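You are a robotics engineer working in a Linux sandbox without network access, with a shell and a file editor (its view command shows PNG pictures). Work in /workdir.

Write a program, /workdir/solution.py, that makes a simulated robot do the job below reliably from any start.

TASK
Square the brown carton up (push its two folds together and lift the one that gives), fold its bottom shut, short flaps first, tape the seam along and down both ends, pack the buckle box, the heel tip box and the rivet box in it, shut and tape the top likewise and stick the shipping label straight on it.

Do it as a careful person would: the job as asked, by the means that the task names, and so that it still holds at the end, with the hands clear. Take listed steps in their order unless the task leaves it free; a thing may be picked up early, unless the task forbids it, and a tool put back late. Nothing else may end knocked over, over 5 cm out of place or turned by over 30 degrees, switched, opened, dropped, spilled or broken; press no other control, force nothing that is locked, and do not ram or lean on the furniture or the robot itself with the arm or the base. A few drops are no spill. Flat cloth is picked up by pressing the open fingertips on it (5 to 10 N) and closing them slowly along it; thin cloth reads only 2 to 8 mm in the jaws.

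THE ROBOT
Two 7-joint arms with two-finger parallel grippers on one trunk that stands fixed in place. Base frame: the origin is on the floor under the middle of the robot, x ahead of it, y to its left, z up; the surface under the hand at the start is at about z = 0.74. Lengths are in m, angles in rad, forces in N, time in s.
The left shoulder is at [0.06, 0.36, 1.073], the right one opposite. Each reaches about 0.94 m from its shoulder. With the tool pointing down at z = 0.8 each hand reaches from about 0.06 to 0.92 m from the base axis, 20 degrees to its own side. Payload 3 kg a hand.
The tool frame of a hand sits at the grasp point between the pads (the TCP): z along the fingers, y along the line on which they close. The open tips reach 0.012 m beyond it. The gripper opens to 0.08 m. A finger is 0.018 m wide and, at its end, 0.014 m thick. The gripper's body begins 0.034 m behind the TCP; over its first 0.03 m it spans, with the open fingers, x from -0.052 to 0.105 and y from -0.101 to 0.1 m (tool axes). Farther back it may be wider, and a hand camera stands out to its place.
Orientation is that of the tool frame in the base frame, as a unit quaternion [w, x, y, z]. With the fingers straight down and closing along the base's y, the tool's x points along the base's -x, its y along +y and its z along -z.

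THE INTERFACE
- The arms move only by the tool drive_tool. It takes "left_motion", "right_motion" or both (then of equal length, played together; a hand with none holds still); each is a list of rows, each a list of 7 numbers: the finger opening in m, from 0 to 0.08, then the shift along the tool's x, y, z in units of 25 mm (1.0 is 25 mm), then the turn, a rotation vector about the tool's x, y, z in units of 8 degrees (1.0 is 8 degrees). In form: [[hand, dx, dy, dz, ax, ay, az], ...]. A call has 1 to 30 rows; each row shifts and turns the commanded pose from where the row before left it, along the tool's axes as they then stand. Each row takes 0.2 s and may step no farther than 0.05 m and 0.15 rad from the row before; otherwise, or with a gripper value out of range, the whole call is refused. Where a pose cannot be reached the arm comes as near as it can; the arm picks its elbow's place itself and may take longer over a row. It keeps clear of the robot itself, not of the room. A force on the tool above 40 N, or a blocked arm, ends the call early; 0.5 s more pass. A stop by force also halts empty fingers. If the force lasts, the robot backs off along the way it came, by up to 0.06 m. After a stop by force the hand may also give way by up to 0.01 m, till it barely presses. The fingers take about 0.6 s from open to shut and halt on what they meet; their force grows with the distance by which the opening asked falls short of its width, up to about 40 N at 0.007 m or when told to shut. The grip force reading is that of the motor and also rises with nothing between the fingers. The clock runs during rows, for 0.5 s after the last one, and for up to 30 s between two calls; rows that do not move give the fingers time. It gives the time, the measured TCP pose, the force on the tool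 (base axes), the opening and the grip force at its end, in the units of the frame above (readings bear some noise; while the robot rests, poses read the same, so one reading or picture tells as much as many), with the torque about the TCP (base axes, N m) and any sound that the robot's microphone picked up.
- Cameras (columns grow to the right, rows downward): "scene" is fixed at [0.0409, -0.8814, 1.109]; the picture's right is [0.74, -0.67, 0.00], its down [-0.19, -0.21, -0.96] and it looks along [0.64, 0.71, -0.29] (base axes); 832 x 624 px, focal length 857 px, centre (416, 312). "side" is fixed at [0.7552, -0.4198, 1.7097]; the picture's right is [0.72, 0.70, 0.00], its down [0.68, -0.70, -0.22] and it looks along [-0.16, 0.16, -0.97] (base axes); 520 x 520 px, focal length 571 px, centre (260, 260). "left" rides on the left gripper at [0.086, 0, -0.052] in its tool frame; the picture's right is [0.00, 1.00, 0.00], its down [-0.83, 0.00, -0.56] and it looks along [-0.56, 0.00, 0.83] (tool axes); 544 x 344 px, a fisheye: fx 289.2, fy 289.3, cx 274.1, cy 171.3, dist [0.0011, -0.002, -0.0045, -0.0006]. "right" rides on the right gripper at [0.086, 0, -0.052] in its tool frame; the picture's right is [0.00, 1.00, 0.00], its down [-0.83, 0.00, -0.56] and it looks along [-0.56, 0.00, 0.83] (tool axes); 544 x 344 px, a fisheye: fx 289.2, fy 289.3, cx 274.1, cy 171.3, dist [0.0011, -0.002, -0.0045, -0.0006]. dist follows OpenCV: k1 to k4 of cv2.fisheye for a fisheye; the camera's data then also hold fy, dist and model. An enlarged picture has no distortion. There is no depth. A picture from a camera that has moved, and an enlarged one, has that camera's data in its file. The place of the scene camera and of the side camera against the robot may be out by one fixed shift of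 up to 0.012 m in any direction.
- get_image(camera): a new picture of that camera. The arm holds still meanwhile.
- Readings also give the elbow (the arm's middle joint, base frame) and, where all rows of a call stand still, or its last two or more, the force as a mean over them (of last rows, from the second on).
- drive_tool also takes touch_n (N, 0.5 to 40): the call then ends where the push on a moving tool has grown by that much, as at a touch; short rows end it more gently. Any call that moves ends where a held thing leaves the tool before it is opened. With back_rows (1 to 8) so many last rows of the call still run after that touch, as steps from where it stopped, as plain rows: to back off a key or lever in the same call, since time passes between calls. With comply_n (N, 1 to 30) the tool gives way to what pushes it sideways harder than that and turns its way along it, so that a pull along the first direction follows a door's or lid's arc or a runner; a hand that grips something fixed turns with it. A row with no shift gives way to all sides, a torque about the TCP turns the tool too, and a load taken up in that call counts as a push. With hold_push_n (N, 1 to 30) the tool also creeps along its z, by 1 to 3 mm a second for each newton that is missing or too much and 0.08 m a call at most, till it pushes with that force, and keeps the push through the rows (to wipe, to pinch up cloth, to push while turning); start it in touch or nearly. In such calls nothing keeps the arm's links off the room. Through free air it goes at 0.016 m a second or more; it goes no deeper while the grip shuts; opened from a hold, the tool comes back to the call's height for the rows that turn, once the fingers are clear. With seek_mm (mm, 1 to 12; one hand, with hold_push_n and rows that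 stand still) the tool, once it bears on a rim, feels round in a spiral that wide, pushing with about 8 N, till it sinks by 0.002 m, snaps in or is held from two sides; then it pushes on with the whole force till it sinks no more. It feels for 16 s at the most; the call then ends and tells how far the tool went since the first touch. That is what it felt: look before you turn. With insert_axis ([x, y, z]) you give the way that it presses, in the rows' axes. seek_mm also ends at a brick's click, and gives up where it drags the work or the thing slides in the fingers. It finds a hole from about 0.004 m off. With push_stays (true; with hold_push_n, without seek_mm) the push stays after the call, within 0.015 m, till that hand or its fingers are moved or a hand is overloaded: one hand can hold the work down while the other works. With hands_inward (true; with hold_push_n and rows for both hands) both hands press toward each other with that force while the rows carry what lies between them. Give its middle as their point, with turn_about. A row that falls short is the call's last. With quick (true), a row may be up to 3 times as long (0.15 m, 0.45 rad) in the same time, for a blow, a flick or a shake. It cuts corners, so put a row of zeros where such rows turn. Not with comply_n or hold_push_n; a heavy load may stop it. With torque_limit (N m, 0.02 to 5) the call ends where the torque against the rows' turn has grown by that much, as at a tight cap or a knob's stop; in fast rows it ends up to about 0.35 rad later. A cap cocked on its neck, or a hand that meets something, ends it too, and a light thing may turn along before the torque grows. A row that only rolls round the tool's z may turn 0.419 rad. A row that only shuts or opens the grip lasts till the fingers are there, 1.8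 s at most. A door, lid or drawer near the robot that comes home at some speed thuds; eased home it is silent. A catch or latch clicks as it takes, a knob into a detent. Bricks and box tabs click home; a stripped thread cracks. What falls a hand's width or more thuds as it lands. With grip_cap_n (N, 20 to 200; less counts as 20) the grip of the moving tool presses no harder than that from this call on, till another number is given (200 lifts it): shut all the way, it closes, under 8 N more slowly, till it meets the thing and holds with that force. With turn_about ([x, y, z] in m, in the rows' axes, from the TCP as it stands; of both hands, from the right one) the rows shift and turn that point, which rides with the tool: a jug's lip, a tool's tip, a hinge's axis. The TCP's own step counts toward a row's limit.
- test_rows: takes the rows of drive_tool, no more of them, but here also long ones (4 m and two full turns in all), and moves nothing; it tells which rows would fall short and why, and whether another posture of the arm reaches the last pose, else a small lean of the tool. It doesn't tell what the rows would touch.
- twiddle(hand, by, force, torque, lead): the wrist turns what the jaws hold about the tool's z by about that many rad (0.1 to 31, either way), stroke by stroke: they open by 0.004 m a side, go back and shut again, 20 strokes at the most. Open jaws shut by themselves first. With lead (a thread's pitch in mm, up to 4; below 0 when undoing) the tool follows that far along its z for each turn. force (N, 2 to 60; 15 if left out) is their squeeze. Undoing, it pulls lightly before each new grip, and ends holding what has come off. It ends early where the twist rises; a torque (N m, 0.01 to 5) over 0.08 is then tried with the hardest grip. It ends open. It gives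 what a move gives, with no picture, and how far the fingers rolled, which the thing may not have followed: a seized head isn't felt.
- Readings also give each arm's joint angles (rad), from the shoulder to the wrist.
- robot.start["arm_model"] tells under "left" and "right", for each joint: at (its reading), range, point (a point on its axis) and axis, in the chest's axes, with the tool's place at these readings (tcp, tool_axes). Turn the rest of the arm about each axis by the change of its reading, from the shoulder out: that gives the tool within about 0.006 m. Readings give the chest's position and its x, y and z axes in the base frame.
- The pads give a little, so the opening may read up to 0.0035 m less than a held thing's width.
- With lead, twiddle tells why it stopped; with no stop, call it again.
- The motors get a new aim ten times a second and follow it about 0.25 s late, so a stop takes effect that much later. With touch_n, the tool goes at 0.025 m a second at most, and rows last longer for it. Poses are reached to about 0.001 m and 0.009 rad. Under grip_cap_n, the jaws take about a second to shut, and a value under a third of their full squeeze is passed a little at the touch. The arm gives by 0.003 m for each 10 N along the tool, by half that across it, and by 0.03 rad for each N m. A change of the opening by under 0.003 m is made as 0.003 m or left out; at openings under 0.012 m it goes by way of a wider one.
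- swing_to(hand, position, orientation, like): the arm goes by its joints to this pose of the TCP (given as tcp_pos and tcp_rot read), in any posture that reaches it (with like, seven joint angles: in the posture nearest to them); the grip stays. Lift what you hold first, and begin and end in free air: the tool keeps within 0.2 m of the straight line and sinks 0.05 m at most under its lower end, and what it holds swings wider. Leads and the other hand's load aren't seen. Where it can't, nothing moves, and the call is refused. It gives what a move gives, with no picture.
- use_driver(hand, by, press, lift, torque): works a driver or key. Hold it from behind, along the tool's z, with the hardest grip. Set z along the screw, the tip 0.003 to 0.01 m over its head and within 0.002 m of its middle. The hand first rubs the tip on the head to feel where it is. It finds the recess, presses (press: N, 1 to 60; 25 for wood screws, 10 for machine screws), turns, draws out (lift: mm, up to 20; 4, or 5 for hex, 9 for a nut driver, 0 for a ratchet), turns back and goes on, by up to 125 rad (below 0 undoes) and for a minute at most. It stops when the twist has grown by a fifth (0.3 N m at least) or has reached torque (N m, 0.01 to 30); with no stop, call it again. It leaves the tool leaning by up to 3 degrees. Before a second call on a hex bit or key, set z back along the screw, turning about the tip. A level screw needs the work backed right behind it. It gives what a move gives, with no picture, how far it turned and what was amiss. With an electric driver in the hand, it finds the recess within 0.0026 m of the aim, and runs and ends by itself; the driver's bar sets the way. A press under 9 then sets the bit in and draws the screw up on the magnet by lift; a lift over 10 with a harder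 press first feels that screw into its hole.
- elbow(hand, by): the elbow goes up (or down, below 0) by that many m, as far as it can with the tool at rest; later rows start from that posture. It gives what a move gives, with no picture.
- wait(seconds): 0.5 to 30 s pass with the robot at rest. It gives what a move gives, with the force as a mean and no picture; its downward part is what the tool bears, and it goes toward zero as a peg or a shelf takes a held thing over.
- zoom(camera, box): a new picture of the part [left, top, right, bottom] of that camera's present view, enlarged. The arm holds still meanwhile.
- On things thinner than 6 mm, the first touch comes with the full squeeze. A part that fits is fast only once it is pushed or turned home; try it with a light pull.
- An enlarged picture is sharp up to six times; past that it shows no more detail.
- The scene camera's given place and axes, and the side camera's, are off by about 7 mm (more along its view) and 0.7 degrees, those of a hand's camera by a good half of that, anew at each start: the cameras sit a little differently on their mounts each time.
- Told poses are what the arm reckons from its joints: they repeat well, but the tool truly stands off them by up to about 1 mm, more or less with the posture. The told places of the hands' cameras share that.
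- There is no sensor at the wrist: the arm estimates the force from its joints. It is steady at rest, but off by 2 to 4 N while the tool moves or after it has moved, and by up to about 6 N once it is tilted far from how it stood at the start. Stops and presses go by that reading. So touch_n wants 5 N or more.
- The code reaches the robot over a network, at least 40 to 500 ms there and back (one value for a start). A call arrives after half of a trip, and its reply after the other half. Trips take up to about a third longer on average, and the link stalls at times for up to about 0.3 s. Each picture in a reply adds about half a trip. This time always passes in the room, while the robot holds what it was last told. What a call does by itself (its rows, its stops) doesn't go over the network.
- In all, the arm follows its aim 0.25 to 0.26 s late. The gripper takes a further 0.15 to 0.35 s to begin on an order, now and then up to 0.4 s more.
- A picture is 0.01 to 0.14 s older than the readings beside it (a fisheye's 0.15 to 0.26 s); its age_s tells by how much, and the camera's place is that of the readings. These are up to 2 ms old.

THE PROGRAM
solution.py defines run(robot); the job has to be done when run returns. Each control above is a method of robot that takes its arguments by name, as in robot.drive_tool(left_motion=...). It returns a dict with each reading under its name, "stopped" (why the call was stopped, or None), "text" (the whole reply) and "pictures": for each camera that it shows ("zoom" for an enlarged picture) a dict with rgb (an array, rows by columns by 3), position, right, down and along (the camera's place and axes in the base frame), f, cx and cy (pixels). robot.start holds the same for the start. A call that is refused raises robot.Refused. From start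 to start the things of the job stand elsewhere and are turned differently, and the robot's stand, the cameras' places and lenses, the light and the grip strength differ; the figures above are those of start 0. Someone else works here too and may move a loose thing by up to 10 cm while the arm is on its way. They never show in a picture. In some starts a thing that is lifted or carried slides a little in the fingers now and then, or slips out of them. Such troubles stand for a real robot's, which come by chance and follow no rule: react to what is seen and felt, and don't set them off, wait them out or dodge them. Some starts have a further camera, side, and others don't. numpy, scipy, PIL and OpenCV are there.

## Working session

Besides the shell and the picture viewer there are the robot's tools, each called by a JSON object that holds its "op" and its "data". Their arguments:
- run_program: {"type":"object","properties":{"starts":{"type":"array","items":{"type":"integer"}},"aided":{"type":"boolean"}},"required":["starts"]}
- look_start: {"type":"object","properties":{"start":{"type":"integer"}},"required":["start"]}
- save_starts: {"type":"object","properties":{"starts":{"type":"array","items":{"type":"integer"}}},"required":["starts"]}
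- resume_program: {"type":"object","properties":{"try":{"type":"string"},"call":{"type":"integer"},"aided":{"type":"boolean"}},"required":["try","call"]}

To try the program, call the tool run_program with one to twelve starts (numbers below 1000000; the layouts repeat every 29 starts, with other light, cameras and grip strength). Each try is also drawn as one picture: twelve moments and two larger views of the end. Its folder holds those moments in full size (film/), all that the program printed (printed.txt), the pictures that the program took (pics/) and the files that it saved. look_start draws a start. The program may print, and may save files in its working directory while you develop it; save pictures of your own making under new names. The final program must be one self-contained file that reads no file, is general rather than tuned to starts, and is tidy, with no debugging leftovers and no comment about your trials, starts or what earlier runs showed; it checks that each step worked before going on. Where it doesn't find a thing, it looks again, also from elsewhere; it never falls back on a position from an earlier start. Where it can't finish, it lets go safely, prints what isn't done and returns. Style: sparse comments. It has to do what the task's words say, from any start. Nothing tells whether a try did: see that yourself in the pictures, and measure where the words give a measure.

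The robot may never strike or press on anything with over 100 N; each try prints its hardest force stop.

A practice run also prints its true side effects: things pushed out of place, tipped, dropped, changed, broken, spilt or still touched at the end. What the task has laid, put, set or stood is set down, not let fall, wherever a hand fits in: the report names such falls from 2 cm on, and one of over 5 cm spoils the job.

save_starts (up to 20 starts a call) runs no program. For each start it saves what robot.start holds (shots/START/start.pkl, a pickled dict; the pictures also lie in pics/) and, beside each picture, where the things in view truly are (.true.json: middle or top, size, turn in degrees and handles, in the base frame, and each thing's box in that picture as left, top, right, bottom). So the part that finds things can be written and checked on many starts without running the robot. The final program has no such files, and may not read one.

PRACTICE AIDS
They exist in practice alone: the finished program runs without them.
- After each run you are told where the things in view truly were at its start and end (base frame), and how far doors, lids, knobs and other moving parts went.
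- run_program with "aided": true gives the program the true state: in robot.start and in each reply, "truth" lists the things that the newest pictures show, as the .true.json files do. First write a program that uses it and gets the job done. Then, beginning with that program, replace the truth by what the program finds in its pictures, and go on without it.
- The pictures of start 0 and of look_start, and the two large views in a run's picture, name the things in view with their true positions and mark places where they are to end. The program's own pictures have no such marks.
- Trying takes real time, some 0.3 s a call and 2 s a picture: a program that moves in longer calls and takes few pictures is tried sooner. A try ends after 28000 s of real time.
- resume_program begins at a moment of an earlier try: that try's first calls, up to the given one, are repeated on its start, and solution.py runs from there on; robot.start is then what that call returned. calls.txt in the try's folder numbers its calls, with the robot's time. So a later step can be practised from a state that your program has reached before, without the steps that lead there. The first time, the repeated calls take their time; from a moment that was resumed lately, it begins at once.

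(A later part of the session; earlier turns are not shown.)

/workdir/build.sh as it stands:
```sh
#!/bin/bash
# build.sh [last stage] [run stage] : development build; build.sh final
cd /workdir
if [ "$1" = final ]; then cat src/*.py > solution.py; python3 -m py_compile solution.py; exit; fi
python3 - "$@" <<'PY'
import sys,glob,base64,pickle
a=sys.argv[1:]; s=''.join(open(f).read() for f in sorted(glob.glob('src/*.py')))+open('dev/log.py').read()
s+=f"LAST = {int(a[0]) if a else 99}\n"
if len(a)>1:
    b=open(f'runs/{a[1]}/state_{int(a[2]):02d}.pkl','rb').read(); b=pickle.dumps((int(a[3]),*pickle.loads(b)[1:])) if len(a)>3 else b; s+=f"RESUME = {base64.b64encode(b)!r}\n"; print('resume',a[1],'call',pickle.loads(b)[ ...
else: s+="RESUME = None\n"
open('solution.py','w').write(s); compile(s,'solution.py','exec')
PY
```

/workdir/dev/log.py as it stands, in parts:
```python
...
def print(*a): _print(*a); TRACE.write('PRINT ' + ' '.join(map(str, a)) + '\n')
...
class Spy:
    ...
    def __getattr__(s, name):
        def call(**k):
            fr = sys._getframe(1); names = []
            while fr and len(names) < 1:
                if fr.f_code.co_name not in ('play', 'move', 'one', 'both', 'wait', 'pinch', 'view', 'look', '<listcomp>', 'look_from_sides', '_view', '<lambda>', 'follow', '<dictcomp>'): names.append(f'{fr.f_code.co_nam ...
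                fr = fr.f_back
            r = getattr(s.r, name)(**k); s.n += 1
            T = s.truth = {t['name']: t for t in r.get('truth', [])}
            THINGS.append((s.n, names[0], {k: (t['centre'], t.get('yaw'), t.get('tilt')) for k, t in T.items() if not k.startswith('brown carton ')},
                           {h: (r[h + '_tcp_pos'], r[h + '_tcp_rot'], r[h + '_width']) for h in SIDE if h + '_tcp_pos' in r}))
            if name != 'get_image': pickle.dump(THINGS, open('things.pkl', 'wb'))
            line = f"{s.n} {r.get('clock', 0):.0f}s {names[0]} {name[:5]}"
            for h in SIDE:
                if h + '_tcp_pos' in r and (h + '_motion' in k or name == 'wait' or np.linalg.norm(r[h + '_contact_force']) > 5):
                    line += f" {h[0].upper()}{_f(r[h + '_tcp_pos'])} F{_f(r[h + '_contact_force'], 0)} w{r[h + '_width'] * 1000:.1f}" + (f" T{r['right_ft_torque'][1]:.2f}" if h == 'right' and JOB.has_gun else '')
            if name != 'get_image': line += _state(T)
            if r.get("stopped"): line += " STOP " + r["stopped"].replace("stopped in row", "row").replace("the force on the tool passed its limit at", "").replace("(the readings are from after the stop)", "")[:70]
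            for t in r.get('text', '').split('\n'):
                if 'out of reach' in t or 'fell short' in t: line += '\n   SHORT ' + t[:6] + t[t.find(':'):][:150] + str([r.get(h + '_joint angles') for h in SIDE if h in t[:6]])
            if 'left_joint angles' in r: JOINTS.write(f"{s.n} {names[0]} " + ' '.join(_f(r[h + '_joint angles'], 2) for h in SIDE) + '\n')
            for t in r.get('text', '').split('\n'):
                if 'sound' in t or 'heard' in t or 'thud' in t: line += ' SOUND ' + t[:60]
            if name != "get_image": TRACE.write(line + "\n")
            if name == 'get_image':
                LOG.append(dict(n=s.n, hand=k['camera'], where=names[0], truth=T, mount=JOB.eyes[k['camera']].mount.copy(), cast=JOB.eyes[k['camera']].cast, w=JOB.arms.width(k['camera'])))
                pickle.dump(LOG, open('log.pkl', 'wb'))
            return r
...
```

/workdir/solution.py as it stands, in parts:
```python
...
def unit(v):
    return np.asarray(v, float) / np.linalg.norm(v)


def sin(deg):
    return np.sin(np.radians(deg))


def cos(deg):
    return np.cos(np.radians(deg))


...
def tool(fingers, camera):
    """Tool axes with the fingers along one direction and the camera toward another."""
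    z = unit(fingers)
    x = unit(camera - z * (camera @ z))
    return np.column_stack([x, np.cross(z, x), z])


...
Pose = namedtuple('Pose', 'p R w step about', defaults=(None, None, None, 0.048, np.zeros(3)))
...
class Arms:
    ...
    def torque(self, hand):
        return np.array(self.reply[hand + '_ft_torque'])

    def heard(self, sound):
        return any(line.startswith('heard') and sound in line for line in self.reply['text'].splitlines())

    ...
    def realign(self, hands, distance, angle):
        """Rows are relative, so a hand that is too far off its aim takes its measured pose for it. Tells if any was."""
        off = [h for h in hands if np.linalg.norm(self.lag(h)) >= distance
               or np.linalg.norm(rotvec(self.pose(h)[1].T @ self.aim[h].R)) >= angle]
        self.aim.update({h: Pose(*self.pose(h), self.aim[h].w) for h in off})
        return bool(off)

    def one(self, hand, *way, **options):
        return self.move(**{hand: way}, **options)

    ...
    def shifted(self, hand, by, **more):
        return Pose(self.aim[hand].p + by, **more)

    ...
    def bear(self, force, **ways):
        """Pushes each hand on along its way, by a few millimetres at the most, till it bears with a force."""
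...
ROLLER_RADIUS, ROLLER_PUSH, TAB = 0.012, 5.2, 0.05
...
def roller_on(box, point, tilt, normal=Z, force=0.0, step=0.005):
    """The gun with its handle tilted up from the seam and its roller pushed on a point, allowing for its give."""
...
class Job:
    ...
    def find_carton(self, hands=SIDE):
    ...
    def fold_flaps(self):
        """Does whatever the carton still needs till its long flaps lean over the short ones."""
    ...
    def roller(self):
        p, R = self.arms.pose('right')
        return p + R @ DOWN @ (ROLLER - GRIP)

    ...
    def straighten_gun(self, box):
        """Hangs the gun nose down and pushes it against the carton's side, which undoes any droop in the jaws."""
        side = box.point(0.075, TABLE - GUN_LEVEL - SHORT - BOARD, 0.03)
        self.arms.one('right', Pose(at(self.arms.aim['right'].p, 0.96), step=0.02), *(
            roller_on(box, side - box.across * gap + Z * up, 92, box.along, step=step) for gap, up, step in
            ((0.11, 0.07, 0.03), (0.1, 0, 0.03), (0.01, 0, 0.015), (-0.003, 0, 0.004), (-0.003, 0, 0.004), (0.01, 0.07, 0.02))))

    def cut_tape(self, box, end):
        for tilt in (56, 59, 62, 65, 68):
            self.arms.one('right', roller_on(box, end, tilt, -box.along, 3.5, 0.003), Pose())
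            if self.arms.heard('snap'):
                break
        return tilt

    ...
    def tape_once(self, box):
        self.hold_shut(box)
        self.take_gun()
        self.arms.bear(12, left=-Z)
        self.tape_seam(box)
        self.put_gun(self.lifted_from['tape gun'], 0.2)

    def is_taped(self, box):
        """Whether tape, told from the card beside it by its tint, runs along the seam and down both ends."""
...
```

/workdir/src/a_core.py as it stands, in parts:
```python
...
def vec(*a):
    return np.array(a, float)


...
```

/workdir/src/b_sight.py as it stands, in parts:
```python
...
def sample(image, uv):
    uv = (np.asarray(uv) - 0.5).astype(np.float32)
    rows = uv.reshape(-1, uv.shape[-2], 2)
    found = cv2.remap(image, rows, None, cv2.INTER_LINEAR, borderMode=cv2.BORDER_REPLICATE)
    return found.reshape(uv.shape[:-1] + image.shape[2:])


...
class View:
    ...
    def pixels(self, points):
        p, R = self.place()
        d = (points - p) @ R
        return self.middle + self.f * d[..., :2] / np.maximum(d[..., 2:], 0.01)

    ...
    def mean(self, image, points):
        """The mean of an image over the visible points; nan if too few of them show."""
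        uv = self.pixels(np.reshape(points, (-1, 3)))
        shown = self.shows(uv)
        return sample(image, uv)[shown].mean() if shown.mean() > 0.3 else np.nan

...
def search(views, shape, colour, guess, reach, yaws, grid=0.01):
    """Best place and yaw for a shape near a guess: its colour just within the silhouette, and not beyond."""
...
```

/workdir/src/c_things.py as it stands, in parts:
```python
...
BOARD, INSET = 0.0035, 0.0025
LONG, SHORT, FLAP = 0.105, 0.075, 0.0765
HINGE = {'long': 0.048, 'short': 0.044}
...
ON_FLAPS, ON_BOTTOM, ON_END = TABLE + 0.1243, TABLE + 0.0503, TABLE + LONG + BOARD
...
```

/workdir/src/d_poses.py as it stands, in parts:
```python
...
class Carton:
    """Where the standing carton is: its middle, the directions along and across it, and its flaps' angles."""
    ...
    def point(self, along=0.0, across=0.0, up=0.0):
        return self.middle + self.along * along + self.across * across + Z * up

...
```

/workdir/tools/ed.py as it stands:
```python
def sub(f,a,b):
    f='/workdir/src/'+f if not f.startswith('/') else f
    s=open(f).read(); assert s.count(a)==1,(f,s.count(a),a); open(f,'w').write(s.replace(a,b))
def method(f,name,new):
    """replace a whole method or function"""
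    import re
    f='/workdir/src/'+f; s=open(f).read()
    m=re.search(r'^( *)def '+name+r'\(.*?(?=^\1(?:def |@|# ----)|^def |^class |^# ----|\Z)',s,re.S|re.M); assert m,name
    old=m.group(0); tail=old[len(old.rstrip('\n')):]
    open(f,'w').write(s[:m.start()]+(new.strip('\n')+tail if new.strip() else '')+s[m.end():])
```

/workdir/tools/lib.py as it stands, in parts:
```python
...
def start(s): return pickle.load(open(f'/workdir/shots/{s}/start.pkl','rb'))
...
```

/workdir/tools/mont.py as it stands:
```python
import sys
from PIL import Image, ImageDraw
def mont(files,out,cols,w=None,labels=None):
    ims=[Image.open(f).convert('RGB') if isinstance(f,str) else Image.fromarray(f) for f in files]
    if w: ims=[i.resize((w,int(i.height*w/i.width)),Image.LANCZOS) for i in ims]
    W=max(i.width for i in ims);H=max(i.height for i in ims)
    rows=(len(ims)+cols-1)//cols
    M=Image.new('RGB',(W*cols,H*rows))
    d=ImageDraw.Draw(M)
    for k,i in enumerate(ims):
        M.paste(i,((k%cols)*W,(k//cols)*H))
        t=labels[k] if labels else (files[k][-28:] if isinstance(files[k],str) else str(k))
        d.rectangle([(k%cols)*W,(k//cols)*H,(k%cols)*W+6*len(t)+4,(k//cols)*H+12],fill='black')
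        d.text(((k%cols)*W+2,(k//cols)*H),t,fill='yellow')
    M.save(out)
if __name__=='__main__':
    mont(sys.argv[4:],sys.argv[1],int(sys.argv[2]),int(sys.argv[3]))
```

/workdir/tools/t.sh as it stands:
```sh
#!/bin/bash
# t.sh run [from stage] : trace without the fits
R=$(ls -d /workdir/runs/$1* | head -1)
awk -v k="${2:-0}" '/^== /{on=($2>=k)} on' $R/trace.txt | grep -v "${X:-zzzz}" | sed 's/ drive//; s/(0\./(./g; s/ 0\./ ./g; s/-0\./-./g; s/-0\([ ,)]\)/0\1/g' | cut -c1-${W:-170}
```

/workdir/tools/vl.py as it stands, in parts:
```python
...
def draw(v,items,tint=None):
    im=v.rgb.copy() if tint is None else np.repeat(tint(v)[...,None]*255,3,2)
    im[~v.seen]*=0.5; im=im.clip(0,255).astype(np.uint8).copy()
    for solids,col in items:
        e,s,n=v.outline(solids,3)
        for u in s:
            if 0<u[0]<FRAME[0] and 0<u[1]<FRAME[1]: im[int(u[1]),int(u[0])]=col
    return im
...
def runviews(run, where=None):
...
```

```bash
cd /workdir; X='rise:' W=170 tools/t.sh 060_start5 4 | sed -n 8,62p; cat > /tmp/a.py <<'E'
exec(open('/workdir/tools/vl.py').read())
V=runviews('060_start5','is_taped')
print([(e['n'],e['hand']) for e,v in V])
ims=[draw(v,[]) for e,v in V]
Image.fromarray(np.vstack([np.hstack(ims[:2]),np.hstack(ims[2:4])])).resize((1400,910)).save('/workdir/v/a.png')
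E
python3 /tmp/a.py
```

```text
117 262s pick:813 L(.512 -.175 .926) F(0 1 12) w32.8 R(.561 -.556 .901) F(0 1 1) w79.6 C(.573 -.255 .864) y1 t90 w90 B:90,90,90,90 T:0,,1,1
   fit pick (.6035 -.5278) (12.3) m0.93
119 264s pick:818 L(.512 -.175 .926) F(0 1 12) w32.8 R(.562 -.556 .801) F(0 0 0) w59.6 C(.573 -.255 .864) y1 t90 w90 B:90,90,90,90 T:0,,1,1
120 266s pick:819 L(.512 -.175 .926) F(0 1 10) w32.8 R(.563 -.556 .771) F(1 1 1) w59.6 C(.573 -.255 .864) y1 t90 w90 B:90,90,90,90 T:0,,1,1
121 268s pick:819 L(.512 -.175 .926) F(0 1 10) w32.8 R(.562 -.557 .771) F(0 1 1) w22.0 C(.573 -.255 .864) y1 t90 w90 B:90,90,90,90 T:0,,1,1
122 269s pick:819 L(.512 -.175 .926) F(0 1 11) w32.8 R(.562 -.557 .771) F(0 0 1) w22.0 C(.573 -.255 .864) y1 t90 w90 B:90,90,90,90 T:0,,1,1
123 271s pick:822 L(.512 -.175 .926) F(0 2 11) w32.8 R(.562 -.557 .801) F(-1 1 -4) w22.0 C(.573 -.255 .864) y1 t90 w90 B:90,90,90,90 T:0,,1,1
124 278s straighten_gun:1269 L(.512 -.175 .926) F(0 1 11) w32.8 R(.700 -.379 1.083) F(-2 0 -3) w22.0 T-.21 C(.573 -.255 .864) y1 t90 w90 B:90,90,90,90 T:0,,1,1
125 282s straighten_gun:1269 L(.512 -.175 .926) F(-2 2 11) w32.8 R(.699 -.289 1.153) F(-1 -1 -4) w22.0 T-.22 C(.573 -.255 .864) y1 t90 w90 B:90,90,90,90 T:0,,1,1
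126 285s tape_seam:1287 L(.512 -.175 .926) F(-2 2 11) w32.8 R(.744 -.171 1.052) F(-1 -1 -5) w22.0 T-.27 C(.573 -.255 .864) y1 t90 w90 B:90,90,90,90 T:0,,1,1
127 287s roll_onto_wall:1260 L(.512 -.175 .926) F(-2 2 11) w32.8 R(.729 -.171 1.050) F(0 0 -4) w22.0 T-.59 C(.573 -.255 .864) y1 t90 w90 B:90,90,90,90 T:0,,1,1
128 289s roll_onto_wall:1260 L(.512 -.175 .926) F(-2 2 11) w32.8 R(.727 -.171 1.051) F(2 -1 -4) w22.0 T-.84 C(.573 -.255 .864) y1 t90 w90 B:90,90,90,90 T:0,,1,1
129 293s tape_seam:1291 L(.512 -.175 .926) F(-1 2 10) w33.0 R(.717 -.171 1.107) F(0 0 3) w22.0 T-.05 C(.573 -.255 .864) y1 t90 w90 B:90,90,90,90 T:0,,1,1 SOUND heard: rip
130 295s tape_seam:1296 L(.512 -.175 .926) F(-2 2 10) w33.0 R(.685 -.171 1.102) F(0 -1 6) w22.0 T0.08 C(.573 -.255 .864) y1 t90 w90 B:90,90,90,90 T:0,,1,1 SOUND heard: ri
131 298s tape_seam:1297 L(.510 .026 1.002) F(0 1 1) w33.7 R(.684 -.171 1.101) F(-1 -1 6) w22.0 T0.32 C(.573 -.255 .864) y1 t90 w90 B:90,90,90,90 T:0,0,,1
132 304s tape_seam:1298 R(.536 -.173 1.113) F(1 0 6) w22.0 T-.49 C(.573 -.254 .864) y1 t90 w90 B:90,90,90,90 T:0,,,1 SOUND heard: rip, rip, rip, rip
133 311s tape_seam:1298 R(.394 -.175 1.081) F(1 -1 4) w22.2 T-1.04 C(.573 -.254 .864) y1 t90 w90 B:90,90,90,90 T:0,,,1 SOUND heard: rip, rip, rip
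134 314s tape_seam:1298 R(.363 -.175 1.069) F(0 -1 3) w22.2 T-1.01 C(.573 -.254 .864) y1 t90 w90 B:90,90,90,90 T:0,,,1
135 318s tape_seam:1300 L(.627 -.123 .929) F(-1 0 7) w49.7 C(.573 -.254 .864) y1 t90 w90 B:90,90,90,90 T:,0,1,1
136 319s bear:223 L(.627 -.123 .929) F(-2 0 9) w49.7 C(.573 -.254 .864) y1 t90 w90 B:90,90,90,90 T:,0,1,1
137 320s bear:223 L(.627 -.124 .929) F(-2 1 12) w49.7 C(.573 -.255 .864) y1 t90 w90 B:90,90,90,90 T:,0,1,1
138 324s tape_seam:1302 L(.627 -.124 .929) F(-2 1 12) w49.7 R(.331 -.176 1.054) F(-2 -2 -4) w22.0 T-.08 C(.573 -.255 .864) y1 t90 w90 B:90,90,90,90 T:,0,1,0 SOUND heard: 
139 326s roll_onto_wall:1260 L(.627 -.124 .929) F(-2 1 12) w49.7 R(.336 -.175 1.055) F(-2 -1 -5) w22.0 T-.08 C(.573 -.255 .864) y1 t90 w90 B:90,90,90,90 T:,0,1,0
140 327s roll_onto_wall:1260 L(.627 -.124 .929) F(-2 1 12) w49.7 R(.337 -.175 1.056) F(-3 -1 -5) w22.0 T-.06 C(.573 -.255 .864) y1 t90 w90 B:90,90,90,90 T:,0,1,0
141 329s roll_onto_wall:1260 L(.627 -.124 .929) F(-1 1 12) w49.7 R(.339 -.175 1.055) F(-5 -1 -4) w22.0 T0.29 C(.574 -.255 .864) y1 t90 w90 B:90,90,90,90 T:,0,1,0
142 331s roll_onto_wall:1260 L(.627 -.124 .929) F(0 0 12) w49.7 R(.341 -.176 1.056) F(-5 0 -5) w22.2 T0.49 C(.574 -.255 .864) y2 t90 w90 B:90,90,90,90 T:,0,1,1
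143 334s tape_seam:1307 L(.627 -.124 .929) F(-1 0 12) w49.7 R(.342 -.175 1.014) F(-4 0 -5) w22.4 T0.28 C(.574 -.255 .864) y2 t90 w90 B:90,90,90,90 T:,0,1,1
144 338s cut_tape:1275 L(.628 -.124 .928) F(1 0 11) w49.7 R(.380 -.175 1.036) F(-8 -1 -3) w22.7 T0.43 C(.574 -.255 .864) y2 t90 w90 B:90,90,90,90 T:,0,1,1 SOUND heard: sn
145 341s tape_seam:1310 L(.628 -.124 .928) F(0 1 12) w49.7 R(.354 -.326 1.050) F(-2 0 -4) w22.7 T-.10 C(.574 -.255 .864) y2 t90 w90 B:90,90,90,90 T:,0,1,1
146 343s tape_seam:1312 L(.626 -.003 1.034) F(-1 1 2) w49.7 C(.574 -.254 .864) y2 t90 w90 B:90,90,90,90 T:,0,,1
147 345s tape_seam:1313 R(.464 -.424 1.124) F(0 0 -5) w22.2 T-.09 C(.574 -.254 .864) y2 t90 w90 B:90,90,90,90 T:,0,,1
148 351s put_gun:835 R(.559 -.535 .790) F(-1 0 -2) w22.0 T0.18 C(.574 -.254 .864) y2 t90 w90 B:90,90,90,90 T:,0,1,1
149 352s put_gun:836 R(.559 -.536 .771) F(0 0 -2) w22.0 T-.29 C(.574 -.254 .864) y2 t90 w90 B:90,90,90,90 T:,0,1,1
150 354s put_gun:837 R(.559 -.536 .771) F(0 1 0) w60.1 T-.08 C(.574 -.254 .864) y2 t90 w90 B:90,90,90,90 T:,0,1,1
153 360s find_carton:1147 L(.524 -.040 1.119) F(-1 -1 1) w79.6 R(.522 -.305 1.119) F(-1 1 0) w80.1 C(.574 -.254 .864) y2 t90 w90 B:90,90,90,90 T:0,0,1,1
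   fit fit_carton (.5730 -.1770) (1.6 89.8 82.9 82.9 83.3 82.2) m0.94
156 364s is_taped:1326 L(.390 -.069 1.129) F(0 1 1) w79.6 R(.760 -.300 1.142) F(0 0 -1) w80.1 C(.574 -.254 .864) y2 t90 w90 B:90,90,90,90 T:0,,1,1
   is_taped -> False
159 368s hold_shut:1245 L(.513 -.179 1.080) F(-1 0 2) w79.6 R(.470 -.506 1.079) F(0 0 1) w80.1 C(.574 -.254 .864) y2 t90 w90 B:90,90,90,90 T:0,,1,1
160 372s hold_shut:1246 L(.513 -.181 .926) F(-3 0 9) w33.4 C(.574 -.254 .864) y2 t90 w90 B:90,90,90,90 T:0,,1,1
161 373s bear:223 L(.513 -.181 .926) F(-2 -1 12) w33.4 C(.574 -.255 .864) y2 t90 w90 B:90,90,90,90 T:0,,1,1
162 375s find:801 L(.513 -.181 .926) F(-2 0 12) w33.4 R(.528 -.497 1.000) F(-1 0 0) w80.1 C(.574 -.254 .864) y2 t90 w90 B:90,90,90,90 T:0,,1,1
   fit find (.6027 -.5087) (12.3) m0.89
164 378s pick:813 L(.513 -.181 .926) F(-4 0 12) w33.4 R(.561 -.535 .899) F(0 1 0) w80.1 C(.574 -.255 .864) y2 t90 w90 B:90,,90,90 T:0,,2,0
   fit pick (.6026 -.5101) (11.9) m0.94
166 380s pick:818 L(.513 -.181 .926) F(-4 1 10) w33.4 R(.561 -.537 .799) F(-2 1 1) w60.1 C(.574 -.255 .864) y2 t90 w90 B:90,,90,90 T:0,0,2,1
167 382s pick:819 L(.513 -.181 .926) F(-4 1 11) w33.4 R(.560 -.537 .769) F(-1 1 1) w60.1 C(.574 -.255 .864) y2 t90 w90 B:90,,90,90 T:0,0,2,1
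168 383s pick:819 L(.513 -.181 .926) F(-3 1 11) w33.4 R(.561 -.536 .769) F(-2 1 3) w22.0 C(.574 -.255 .864) y2 t90 w90 B:90,,90,90 T:0,0,2,1
169 384s pick:819 L(.513 -.181 .926) F(-3 1 10) w33.4 R(.561 -.536 .769) F(-1 1 2) w22.0 C(.574 -.255 .864) y2 t90 w90 B:90,,90,90 T:0,0,2,1
170 386s pick:822 L(.513 -.181 .926) F(-3 1 10) w33.4 R(.561 -.537 .799) F(-1 1 -5) w22.0 C(.574 -.255 .864) y2 t90 w90 B:90,,90,90 T:0,0,2,1
171 387s bear:223 L(.513 -.181 .926) F(-3 1 12) w33.4 C(.574 -.255 .864) y2 t90 w90 B:90,,90,90 T:0,0,2,1
172 394s straighten_gun:1269 L(.513 -.181 .926) F(-4 0 12) w33.4 R(.705 -.366 1.080) F(-2 -1 -5) w22.0 T-.31 C(.574 -.255 .864) y2 t90 w90 B:90,,90,90 T:0,0,2,1
173 398s straighten_gun:1269 L(.513 -.181 .926) F(-4 1 12) w33.4 R(.704 -.291 1.150) F(-1 0 -6) w22.0 T-.23 C(.574 -.255 .864) y2 t90 w90 B:90,,90,90 T:0,0,2,1
174 401s tape_seam:1287 L(.513 -.181 .926) F(-4 1 12) w33.4 R(.745 -.172 1.050) F(-1 -1 -5) w22.0 T-.15 C(.574 -.255 .864) y2 t90 w90 B:90,,90,90 T:0,0,2,0
175 403s roll_onto_wall:1260 L(.513 -.181 .926) F(-4 1 12) w33.4 R(.731 -.173 1.052) F(1 0 -5) w22.0 T-.51 C(.574 -.255 .864) y2 t90 w90 B:90,,90,90 T:0,0,2,0
[(157, 'left'), (158, 'right'), (204, 'left'), (205, 'right'), (254, 'left'), (255, 'right')]
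```

View /workdir/v/a.png

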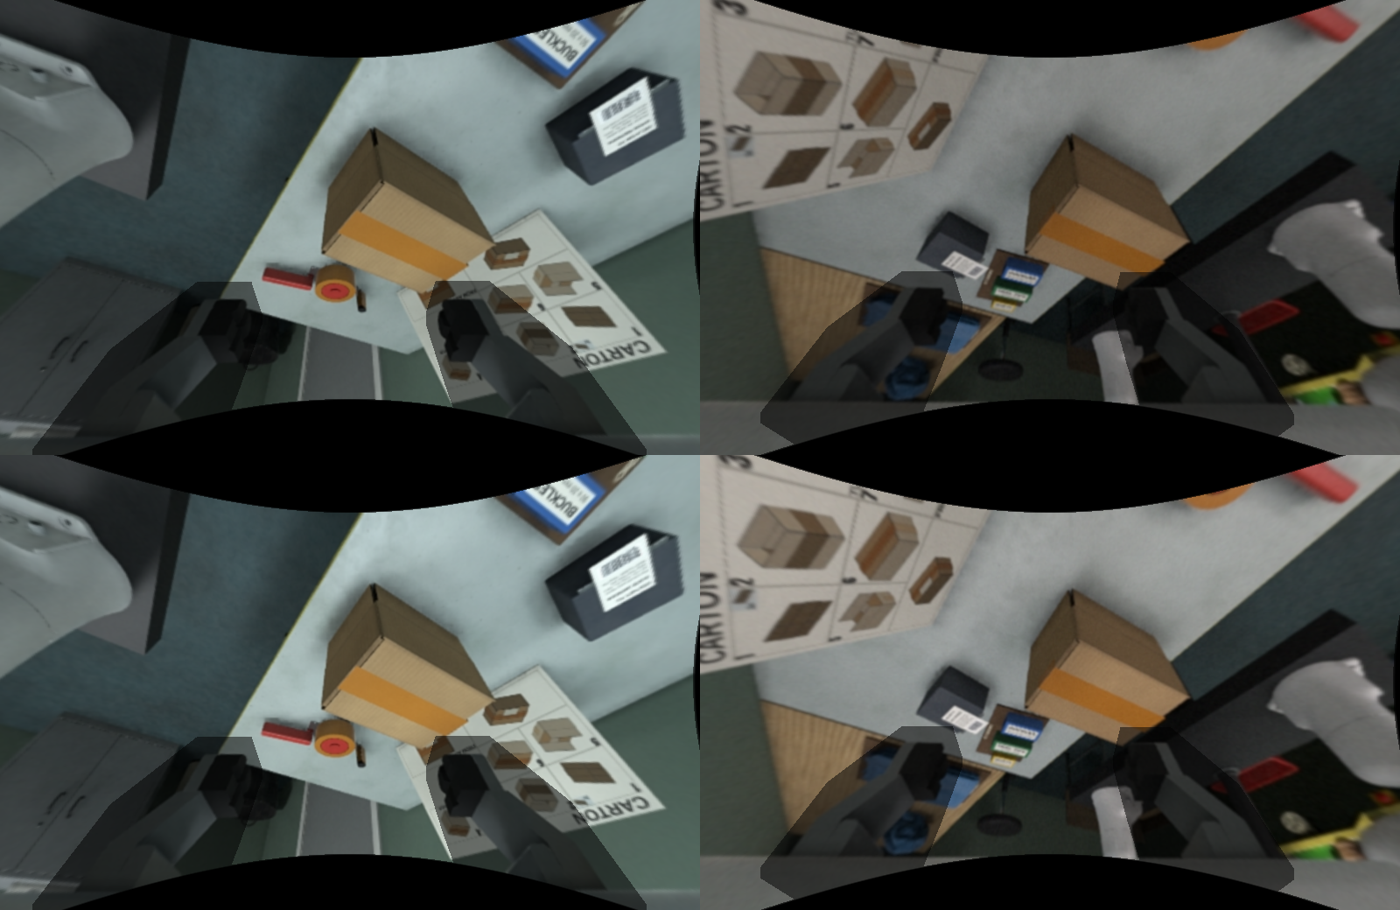

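```bash
cd /workdir; cat > /tmp/a.py <<'E'
exec(open('/workdir/tools/vl.py').read()); exec(open('/workdir/src/d_poses.py').read())
import re
rows=[]
for run in sorted(glob.glob('/workdir/runs/060_*'))+sorted(glob.glob('/workdir/runs/058_*')):
    r=os.path.basename(run)
    try: V=runviews(r,('is_taped',))
    except Exception as ex: print(r,ex); continue
    tr=open(run+'/trace.txt').read().split('\n'); boxes=[]
    stage=0
    for i,l in enumerate(tr):
        if l.startswith('== '): stage=l.split()[1]
        if 'fit fit_carton' in l: last=l
        if 'is_taped ->' in l:
            v=[float(x) for x in re.findall(r'-?\d+\.\d+',last)][:8]; boxes.append((Carton(np.array(v),ON_FLAPS if stage=='4' else ON_BOTTOM),l.split()[-1]))
    for (box,res),k in zip(boxes,range(0,len(V),2)):
        top = HINGE['long'] + BOARD / 2; ims=[]; s=''
        for (e,view),end in zip(V[k:k+2],(-1,1)):
            p=box.point(end*(LONG+BOARD),0,top)
            u,d=np.meshgrid(np.linspace(-0.075,0.075,150),np.linspace(-0.005,0.085,90))
            pts=p+box.across*u[...,None]-Z*d[...,None]
            im=sample(view.rgb,view.pixels(pts)); im=im*(130/im.mean()); ims.append(im.clip(0,255).astype(np.uint8))
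            def tint(point,aside):
                patch = [point + box.across * (aside + u) + Z * v for u in (-0.003, 0, 0.003) for v in (-0.003, 0, 0.003)]
                return vec(view.mean(view.warm, patch), view.mean(view.sunny, patch))
            s+=' | '+' '.join('%.3f'%min(np.abs(tint(p-Z*dn,0.011*sd)-tint(p-Z*dn,0.045*sd)).sum() for sd in (-1,1)) for dn in (0.014,0.022,0.03,0.038))
        print(len(rows),r,res,s); rows.append(np.hstack(ims))
while len(rows)%4: rows.append(rows[0]*0)
Image.fromarray(np.vstack([np.hstack(rows[i:i+4]) for i in range(0,len(rows),4)])).save('/workdir/v/a.png')
E
python3 /tmp/a.py
```

```text
0 060_start0 False  | 0.064 0.117 0.013 0.011 | 0.136 0.131 0.113 0.090
1 060_start0 False  | 0.050 0.040 0.020 0.015 | 0.123 0.132 0.125 0.105
2 060_start0 True  | 0.084 0.079 0.098 0.110 | 0.144 0.130 0.134 0.131
3 060_start0 True  | 0.096 0.092 0.118 0.143 | 0.110 0.122 0.117 0.115
4 060_start16 True  | 0.134 0.106 0.095 0.082 | 0.081 0.091 0.098 0.092
5 060_start16 True  | 0.086 0.083 0.077 0.072 | 0.082 0.083 0.076 0.076
6 060_start2 True  | 0.271 0.283 0.282 0.237 | 0.132 0.148 0.126 0.108
7 060_start2 True  | 0.099 0.094 0.086 0.088 | 0.084 0.086 0.089 0.083
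8 060_start3 False  | 0.354 0.241 0.022 0.007 | 0.159 0.162 0.141 0.133
9 060_start3 False  | 0.323 0.221 0.037 0.008 | 0.150 0.156 0.153 0.131
10 060_start3 True  | 0.216 0.180 0.195 0.186 | 0.180 0.164 0.161 0.144
11 060_start5 False  | 0.007 0.010 0.007 0.004 | 0.187 0.104 0.017 0.004
12 060_start5 False  | 0.007 0.004 0.006 0.012 | 0.175 0.086 0.026 0.015
13 060_start5 False  | 0.005 0.004 0.003 0.004 | 0.084 0.078 0.075 0.067
14 058_start13 True  | 0.076 0.070 0.056 0.074 | 0.160 0.121 0.160 0.127
15 058_start13 True  | 0.070 0.064 0.073 0.069 | 0.088 0.098 0.106 0.102
16 058_start15 True  | 0.083 0.082 0.065 0.055 | 0.085 0.092 0.101 0.101
17 058_start15 True  | 0.085 0.069 0.078 0.064 | 0.083 0.092 0.087 0.074
18 058_start4 True  | 0.111 0.102 0.088 0.076 | 0.100 0.095 0.096 0.093
19 058_start4 True  | 0.070 0.065 0.067 0.056 | 0.082 0.049 0.044 0.059
```

View /workdir/v/a.png

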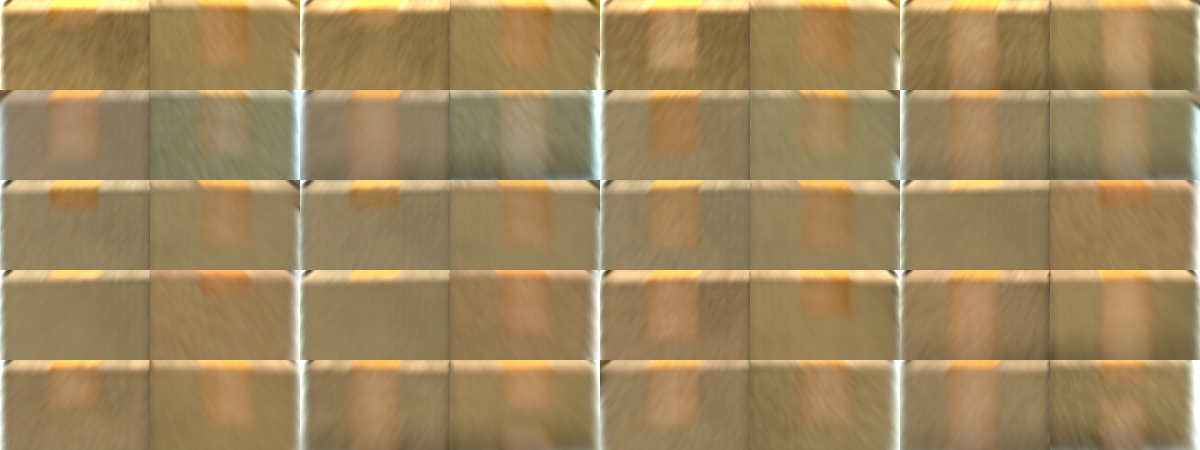

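```bash
cd /workdir; cat > tools/tape.py <<'E'
import glob,re,sys,os
for run in [r for a in sys.argv[1:] for r in sorted(glob.glob(f'/workdir/runs/{a}_*'))]:
    s='';prev=''
    for l in open(run+'/trace.txt'):
        if 'is_taped ->' in l: print(os.path.basename(run),s,l.split()[-1]); s=''
        m=re.search(r'^\d+ \d+s (tape_seam|roll_onto_wall|cut_tape|roll_\w+|press_\w+)\S* .*R\((\S+) \S+ (\S+)\) F\((\S+) \S+ (\S+)\) w(\S+) T(\S+)',l)
        if not m: continue
        k=m.group(1)[0]; w=float(m.group(6))
        if k!=prev: s+=' |'+k
        s+=f" {float(m.group(7)):.2f}".replace('0.','.')+(f"w{w-22:.1f}".replace('w0.','w.') if abs(w-22)>0.11 else '')+'*'*l.count('rip')+'!'*l.count('snap'); prev=k
E
python3 tools/tape.py 060 058; grep -h "grasp" -m1 runs/060_start5/printed.txt; python3 - <<'E'
import pickle
for s in (0,2,3,4,5,7,13,15,16,21,24):
    d=pickle.load(open(f'/workdir/shots/{s}/start.pkl','rb')); 
    if s==0: print(d.keys()); print(d['text'][:1500])
E
```

```text
060_start0  |t -.09 |r -.69* |t .14** .34** .44 -.37**** -1.04*** -.91 -.83 .17* |r .24* .52 .81 |t .58 |c 1.00! |t .21 .15 False
060_start0  -.09 |r -.52 -.85* |t .24** .29** .38 -.33*** -.91**** -.93 -.83 .12* |r .57* |t .64 |c .66! |t .15 .09 False
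060_start0  -.05 |r -.56* |t .06** .34** .27 -.33**** -.84*** -.86 -.86 .15* |r .54 |t .52* |c .87*! |t .19 .09 True
060_start0  .02 |r -.64* |t .33** .36** .48 -.24**** -.90*** -1.12 -1.10 .15* |r .31* .62 |t .79* |c .89**!!! |t .11 .13 True
060_start16  |t -.10 |r -.49 -.76* |t -.16* .33** .43 -.35**** -1.24w-0.2*** -1.19w-0.2* -1.29w-0.2 .01 |r .10 .20 .44 |t .56* |c .68w-0.2*! |t -.06 -.02 True
060_start16  -.13 |r -.49* -.74 |t -.20** .19* -.49**** -1.03w-0.2*** -1.27w-0.2* -1.14w-0.2 .00 |r -.02 -.02 .27 .47* |t .61* |c .87****!!!! |t .03 .04 -.08 True
060_start2  |t -.30 |r -.67 -1.13* |t -.11** .29** .29 -.68*** -1.34*** -1.35* -1.24 -.15* |r .33 |t .45** |c .58! |t -.08 -.15 True
060_start2  -.30 |r -.71 -.96* |t -.08** .25** .31 -.69*** -1.37**** -1.58 -1.26 -.11* |r -.15 .37 |t .49**! |c .76! |t -.11 -.19 True
060_start3  |t -.01 |r -.31* -.57 |t .19** .53** .60 -.27*** -.98w-0.2**** -1.01w-0.2 .24* |r .27 .43 .82* |t .66 |c .97! |t .20 .31 .31 False
060_start3  .04 |r -.26 -.47 |t .22** .64** .71 -.24**** -.78w-0.2*** -.94w-0.2* .22 |r .35 .35 .63 |t .66* |c .95! |t .21 .29 .31 False
060_start3  -.02 |r -.41 -.58* |t .12** .47* .64 -.12*** -.80w-0.2**** -.95w-0.2 -.89w-0.2 .30* |r .40 .38 .73 |t .81** |c .99! |t .28 .30 .23 True
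060_start5  |t -.27 |r -.59 -.84 |t -.05* .08** .32 -.49**** -1.04w.2*** -1.01w.2 -.08* |r -.08 -.06 .29 .49w.2 |t .28w.4 |c .43w.7! |t -.10w.7 -.09w.2 False
060_start5  -.15 |r -.51 -.74 |t .00** .19** .27 -.37*** -.90**** -.92 -.10* |r -.04 .23 .39 |t .17w.4 |c .35w.7! |t -.16w.7 -.19w.4 False
060_start5  -.21 |r -.57* -.84 |t -.05** .14** -.57**** -.90*** -.97 .02* |r -.06 .15 .33 .37w.2 .35w.4 .50w.7 |t .31w1.1 |c .40w1.1! |t -.10w1.1 -.08w.4 False
058_start13  |t .91w-0.2 |r .38w-0.2 |t .84w-0.2* 1.25w-0.2* .72w-0.2**** -.06w-0.2*** -.03w-0.2* -.09w-0.2 .89w-0.2 |r .98w-0.2 .96w-0.2 1.40w-0.2 |t 1.39w.2** |c 1.69w-0.2*! |t .92w.2 .98w.2 .84w.2 True
058_start13  .81w-0.2 |r .29w-0.2 |t 1.15w-0.2** 1.21w-0.2* 1.43w-0.2 .64w-0.2**** -.12w-0.2*** -.25w-0.2 -.24w-0.2 .99w-0.2* |r 1.38w-0.2 |t 1.47w.2* |c 1.79w.2***!!! |t .99w.2 .81w.2 1.06w.2 True
058_start15  |t .03 |r -.49 |t .35*** .42** -.28*** -.86**** -.93 .02* |r .51 |t .72w.2* |c .69w.2! |t .25w.2 .19w.2 .09w.2 True
058_start15  -.05 |r -.71 |t .31** .24** -.23**** -.77*** -1.00 .11* |r .63* |t .74w.2** |c .81w.2**!!! |t .14w.2 .15w.2 .14w.2 True
058_start4  |t .70 |r .41 .24 -.06* |t 1.04** 1.08** 1.27 .55*** .00**** .13 .91* |r 1.02 1.42 |t 1.42* |c 1.56w.3*! |t .96 .98 True
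058_start4  .89 |r .22 |t 1.07** 1.12** 1.19 .77*** .23**** -.09 .12 .98* |r 1.50 |t 1.50w.3* |c 1.60w.5! |t .98 1.11 True
dict_keys(['stopped', 'text', 'clock', 'left_tcp_pos', 'left_tcp_rot', 'left_contact_force', 'left_ft_torque', 'left_width', 'left_grasp_force', 'left_joint angles', 'left_elbow', 'right_tcp_pos', 'right_tcp_rot', 'right_contact_force', 'right_ft_torque', 'right_width', 'right_grasp_force', 'right_joint angles', 'right_elbow', 'chest position', 'chest axes', 'pictures', 'arm_model'])
clock: 0.0
left_tcp_pos: [0.5507, 0.032, 1.0861]
left_tcp_rot: [0.0, -0.001, 1.0, 0.0]
left_contact_force: [0.0, 0.0, 0.0]
left_ft_torque: [0.0, 0.0, 0.0]
left_width: 0.0801
left_grasp_force: 0.0
left_joint angles: [0.464, 0.119, 0.133, 1.881, -0.017, 1.143, 0.602]
left_elbow: [0.1609, 0.2972, 1.3771]
right_tcp_pos: [0.4085, -0.3222, 1.0164]
right_tcp_rot: [-0.001, -0.003, 1.0, -0.002]
right_contact_force: [0.0, 0.0, 0.0]
right_ft_torque: [0.0, 0.0, 0.0]
right_width: 0.0801
right_grasp_force: 0.1
right_joint angles: [0.031, -0.553, 0.079, 2.758, 0.049, 0.935, 0.065]
right_elbow: [-0.0359, -0.3561, 1.3851]
chest position: [0.0, 0.0001, 1.0729]
chest axes: [[1.0, 0.0004, 0.0], [-0.0004, 1.0, 0.0], [0.0, 0.0, 1.0]]
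```

```bash
cd /workdir; cat tools/x.sh; ls dev; python3 - <<'E'
exec(open('/workdir/tools/ed.py').read())
sub('/workdir/dev/log.py',"""(f" T{r['right_ft_torque'][1]:.2f}" if""","""(f" T{r['right_ft_torque'][1]:.2f} G{r['right_grasp_force']:.0f}" if""")
E
cat > dev/e61.py <<'E'
def roll_onto_wall(self, box, point, tilt, normal):
    arms = self.arms
    free, width = arms.torque('right'), arms.width('right')
    for depth in np.arange(-0.004, 0.012, 0.001):
        arms.one('right', roller_on(box, point - normal * depth, tilt, normal, 0, 0.0005), Pose(), Pose(), Pose())
        if arms.heard('rip'): break
    return point - normal * (depth - 0.006)
def tape_seam(self, box):
    arms, along, across = self.arms, box.along, box.across
    top = HINGE['long'] + BOARD / 2
    far = box.point(LONG + BOARD, 0, top)
    clear = far + along * 0.012 - Z * TAB
    self.straighten_gun(box)
    arms.one('right', *(roller_on(box, point, 92, along, step=step) for point, step in (
        (clear + along * 0.004 + Z * 0.09, 0.03), (clear + along * 0.004, 0.03), (clear, 0.004))), Pose(), Pose(), Pose())
    sag = clear + along * ROLLER_RADIUS - self.roller()
    far0 = far + sag
    far = self.roll_onto_wall(box, far + sag - Z * TAB, 92, along) + Z * TAB
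    # free way up
    arms.one('right', roller_on(box, far0 + along * 0.006 - Z * TAB, 92, along), roller_on(box, far0 + along * 0.006 + Z * 0.004, 92, along),
             roller_on(box, far0 - along * 0.005 + Z * 0.004, 92, Z), roller_on(box, far0 - along * 0.005, 92, Z, 9), roller_on(box, far - along * 0.02, 96, Z, 10))
    far = far0
    far[2] = (self.roller() + sag)[2] - ROLLER_RADIUS
    near = far - along * 2 * (LONG + BOARD)
    arms.one('right', roller_on(box, far - along * 0.065, 100, Z, 8))
    arms.one('left', arms.shifted('left', Z * 0.03, step=0.01), arms.shifted('left', Z * 0.08 + across * 0.2))
    arms.one('right', roller_on(box, near + along * 0.09, 75, Z, 8), roller_on(box, near + along * 0.022, 42, Z, 6.5))
    press = Pose(box.point(0.055, 0.05, top + 0.011), tool(-Z * cos(20) - across * sin(20), across), 0.05)
    arms.one('left', press._replace(p=press.p + Z * 0.05 + across * 0.12), Pose(press.p + Z * 0.02), press._replace(step=0.005))
    arms.bear(12, left=-Z)
    arms.one('right', roller_on(box, near, 42, Z, 6.5), roller_on(box, near, 42, unit(Z - along), 1),
             roller_on(box, near - along * 0.006, 42, -along), roller_on(box, near - along * 0.006 - Z * TAB, 42, -along),
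             Pose(), Pose(), Pose())
    end = near - Z * TAB
    arms.one('right', roller_on(box, end - along * 0.006, 15, -along), Pose(), Pose(), Pose())
    arms.realign(['right'], 0.002, 0.01)
    self.roll_onto_wall(box, end, 15, -along)
    arms.one('right', roller_on(box, end, 42, -along, 3))
    self.flaps = (90, 90)
    tilt = self.cut_tape(box, end)
    arms.one('right', roller_on(box, end - along * 0.022, tilt, -along, step=0.008),
             roller_on(box, end - along * 0.022 + Z * 0.015 - across * 0.15, tilt, -along, step=0.02))
    arms.one('left', arms.shifted('left', Z * 0.03, step=0.01), arms.shifted('left', Z * 0.11 + across * 0.12))
    arms.one('right', roller_on(box, far - along * 0.16 + Z * 0.02 - across * 0.25, 62, step=0.025))
def tape_shut(self):
    box = self.fold_flaps(); self.tape_once(box); self.is_taped(self.find_carton())
Job.roll_onto_wall = roll_onto_wall; Job.tape_seam = tape_seam; Job.tape_shut = tape_shut
E
./build.sh 4 060_start5 4; cat dev/e61.py >> solution.py
```

```text
#!/bin/bash
# x.sh file : src + an ad hoc run()
cd /workdir; cat src/*.py $1 > solution.py; python3 -m py_compile solution.py
base.py
cam.py
e1.py
e2.py
kin.py
log.py
x1.py
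resume 060_start5 call 109
```

{"op": "resume_program", "data": {"try": "060_start5", "call": 109, "aided": true}}

```text
start 5: the program ran to its end; ended at 349 s after 40 calls; force stops 0; side effects: ct carton back bottom is still touched; ct gun is still touched; picture: runs/061_start5/film.png
truly, at the start (base frame, m): brown carton middle [0.56, -0.158, 0.742], turned -97.0 degrees; buckle box middle [0.579, 0.123, 0.766], turned -172.0 degrees; brown carton inside top [0.518, -0.153, 0.818], turned -97.0 degrees; heel tip box middle [0.567, 0.21, 0.767], turned -172.0 degrees; rivet box middle [0.556, 0.294, 0.764], turned -172.0 degrees; shipping label middle [0.728, 0.115, 0.815], turned -101.0 degrees; brown carton back top flap middle [0.627, -0.317, 0.751], turned to 0.0 degrees (shut 90.0, open 0.0); brown carton back wall middle [0.542, -0.306, 0.751], turned to 178.0 degrees (shut 90.0, open 0.0); brown carton front top flap middle [0.646, -0.168, 0.742], turned to 0.0 degrees (shut 90.0, open 0.0); brown carton left top flap middle [0.646, -0.138, 0.748], turned to 0.0 degrees (shut 90.0, open 0.0); brown carton left wall middle [0.564, -0.128, 0.748], turned to 2.0 degrees (shut 90.0, open 0.0); brown carton back bottom flap middle [0.456, -0.296, 0.751], turned to 0.0 degrees (shut 90.0, open 0.0); order board middle [0.577, 0.209, 0.744], turned 98.0 degrees; brown carton front bottom flap middle [0.474, -0.147, 0.742], turned to 0.0 degrees (shut 90.0, open 0.0); brown carton left bottom flap middle [0.482, -0.118, 0.748], turned to 0.0 degrees (shut 90.0, open 0.0); label feeder middle [0.765, 0.108, 0.777], turned -101.0 degrees
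truly, at the end (base frame, m): brown carton middle [0.574, -0.254, 0.864], turned 1.0 degrees; buckle box middle [0.579, 0.123, 0.766], turned -172.0 degrees; brown carton inside top [0.572, -0.178, 0.906], turned 1.0 degrees; heel tip box middle [0.567, 0.21, 0.767], turned -172.0 degrees; rivet box middle [0.556, 0.294, 0.764], turned -172.0 degrees; shipping label middle [0.728, 0.115, 0.815], turned -101.0 degrees; brown carton right bottom flap middle [0.641, -0.176, 0.908], turned to 90.0 degrees (shut 90.0, open 0.0); brown carton back bottom flap middle [0.571, -0.139, 0.912], turned to 90.3 degrees (shut 90.0, open 0.0); red tape gun middle [0.347, -0.175, 0.98], turned -1.0 degrees; brown carton back wall middle [0.57, -0.101, 0.864], turned to 90.3 degrees (shut 90.0, open 0.0); brown carton right wall middle [0.679, -0.175, 0.864], turned to 89.7 degrees (shut 90.0, open 0.0); brown carton front bottom flap middle [0.573, -0.216, 0.912], turned to 90.1 degrees (shut 90.0, open 0.0); brown carton left bottom flap middle [0.503, -0.179, 0.908], turned to 90.0 degrees (shut 90.0, open 0.0); brown carton back top flap middle [0.57, -0.101, 0.778], turned to 1.2 degrees (shut 90.0, open 0.0); brown carton right top flap middle [0.679, -0.175, 0.782], turned to 0.0 degrees (shut 90.0, open 0.0); brown carton left wall middle [0.465, -0.18, 0.864], turned to 89.7 degrees (shut 90.0, open 0.0)
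truly, parts that move: brown carton back top flap turns from 90 (shut) to 0 (open) degrees: 0 at the start, 0 to 1.2 on the way, 1.2 at the end; brown carton back wall turns from 90 (shut) to 0 (open) degrees: 178 at the start, 45.5 to 178 on the way, 90.3 at the end; brown carton front top flap turns from 90 (shut) to 0 (open) degrees: 0 at the start, 0 to 1.3 on the way, 1.3 at the end; brown carton left top flap turns from 90 (shut) to 0 (open) degrees: 0 at the start, 0 to 0 on the way, 0 at the end; brown carton left wall turns from 90 (shut) to 0 (open) degrees: 2 at the start, 2 to 134.5 on the way, 89.7 at the end; brown carton back bottom flap turns from 90 (shut) to 0 (open) degrees: 0 at the start, -1.9 to 90.3 on the way, 90.3 at the end; brown carton front bottom flap turns from 90 (shut) to 0 (open) degrees: 0 at the start, -0.5 to 90.2 on the way, 90.1 at the end; brown carton left bottom flap turns from 90 (shut) to 0 (open) degrees: 0 at the start, 0 to 109.1 on the way, 90 at the end
FAILED 4 tape_shut: Short('an arm fell short') at tape_shut:1633 tape_once:1319 tape_seam:1622 one:206 move:174 play:195
```

```bash
cd /workdir; X='rise:' W=400 tools/t.sh 061_start5 4 | sed -n 17,62p | sed 's/ L([^)]*) F([^)]*) w[0-9.]*//; s/ t90.*T:[0-9,]*//'
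```

```text
126 282s straighten_gun:1269 R(.700 -.288 1.149) F(0 0 -5) w22.0 T-.25 G26 C(.573 -.255 .864) y1
127 285s tape_seam:1601 R(.744 -.170 1.048) F(-1 -1 -4) w22.0 T-.27 G26 C(.573 -.255 .864) y1
128 290s roll_onto_wall:1592 R(.735 -.170 1.050) F(-1 -1 -5) w22.0 T-.20 G26 C(.573 -.255 .864) y1
129 292s roll_onto_wall:1592 R(.734 -.170 1.050) F(-1 -1 -5) w22.0 T-.25 G26 C(.573 -.255 .864) y1
130 294s roll_onto_wall:1592 R(.734 -.170 1.050) F(-1 -1 -5) w22.0 T-.24 G26 C(.573 -.255 .864) y1
131 296s roll_onto_wall:1592 R(.732 -.170 1.050) F(-1 -1 -4) w22.0 T-.24 G26 C(.573 -.255 .864) y1
132 297s roll_onto_wall:1592 R(.732 -.170 1.050) F(1 -2 -4) w22.0 T-.53 G26 C(.573 -.255 .864) y1
133 299s roll_onto_wall:1592 R(.731 -.170 1.050) F(2 -2 -4) w22.0 T-.73 G26 C(.573 -.255 .864) y1
134 301s roll_onto_wall:1592 R(.730 -.170 1.050) F(2 -1 -4) w22.0 T-.88 G26 C(.573 -.255 .864) y1
135 303s roll_onto_wall:1592 R(.730 -.170 1.050) F(3 -2 -4) w22.0 T-.95 G26 C(.573 -.255 .864) y1
136 304s roll_onto_wall:1592 R(.729 -.170 1.050) F(3 -1 -4) w22.0 T-.99 G26 C(.573 -.255 .864) y1
137 306s roll_onto_wall:1592 R(.728 -.170 1.051) F(2 -2 -4) w22.0 T-.98 G26 C(.573 -.255 .864) y1 SOUND heard: rip
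138 312s tape_seam:1607 R(.718 -.170 1.108) F(0 0 3) w22.0 T-.01 G26 C(.573 -.255 .864) y1 SOUND heard: rip
139 314s tape_seam:1612 R(.685 -.170 1.103) F(0 -1 5) w22.0 T0.07 G26 C(.573 -.255 .864) y1 SOUND heard: rip, rip
140 316s tape_seam:1613 C(.573 -.254 .864) y1
141 323s tape_seam:1614 R(.535 -.171 1.115) F(-1 -2 3) w22.0 T-.33 G26 C(.573 -.254 .864) y1 SOUND heard: rip, rip, rip, rip
142 330s tape_seam:1614 R(.394 -.173 1.085) F(0 0 4) w22.0 T-.91 G26 C(.573 -.254 .864) y1 SOUND heard: rip, rip, rip
143 332s tape_seam:1614 R(.363 -.173 1.072) F(-1 -1 2) w22.0 T-.97 G26 C(.573 -.254 .864) y1 SOUND heard: rip
144 337s tape_seam:1616 C(.573 -.254 .864) y1
145 338s bear:223 C(.573 -.254 .864) y1
146 339s bear:223 C(.573 -.254 .864) y1
147 340s bear:223 C(.573 -.254 .864) y1
148 345s tape_seam:1618 R(.326 -.174 1.016) F(-3 -1 -4) w22.0 T-.22 G26 C(.573 -.254 .864) y1
149 349s tape_seam:1622 R(.300 -.175 .988) F(-2 0 -4) w22.0 T0.01 G26 C(.574 -.254 .864) y1
   SHORT right : row 9 (row 9: joint 4 at its end (1 is at the shoulder); short by .006 m and .035 rad)[[-.951, -.398, .892, 3.03, 1.566, 1.894, -.688]]
PRINT FAILED 4 tape_shut: Short('an arm fell short') at tape_shut:1633 tape_once:1319 tape_seam:1622 one:206 move:174 play:195
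== end after call 149
```

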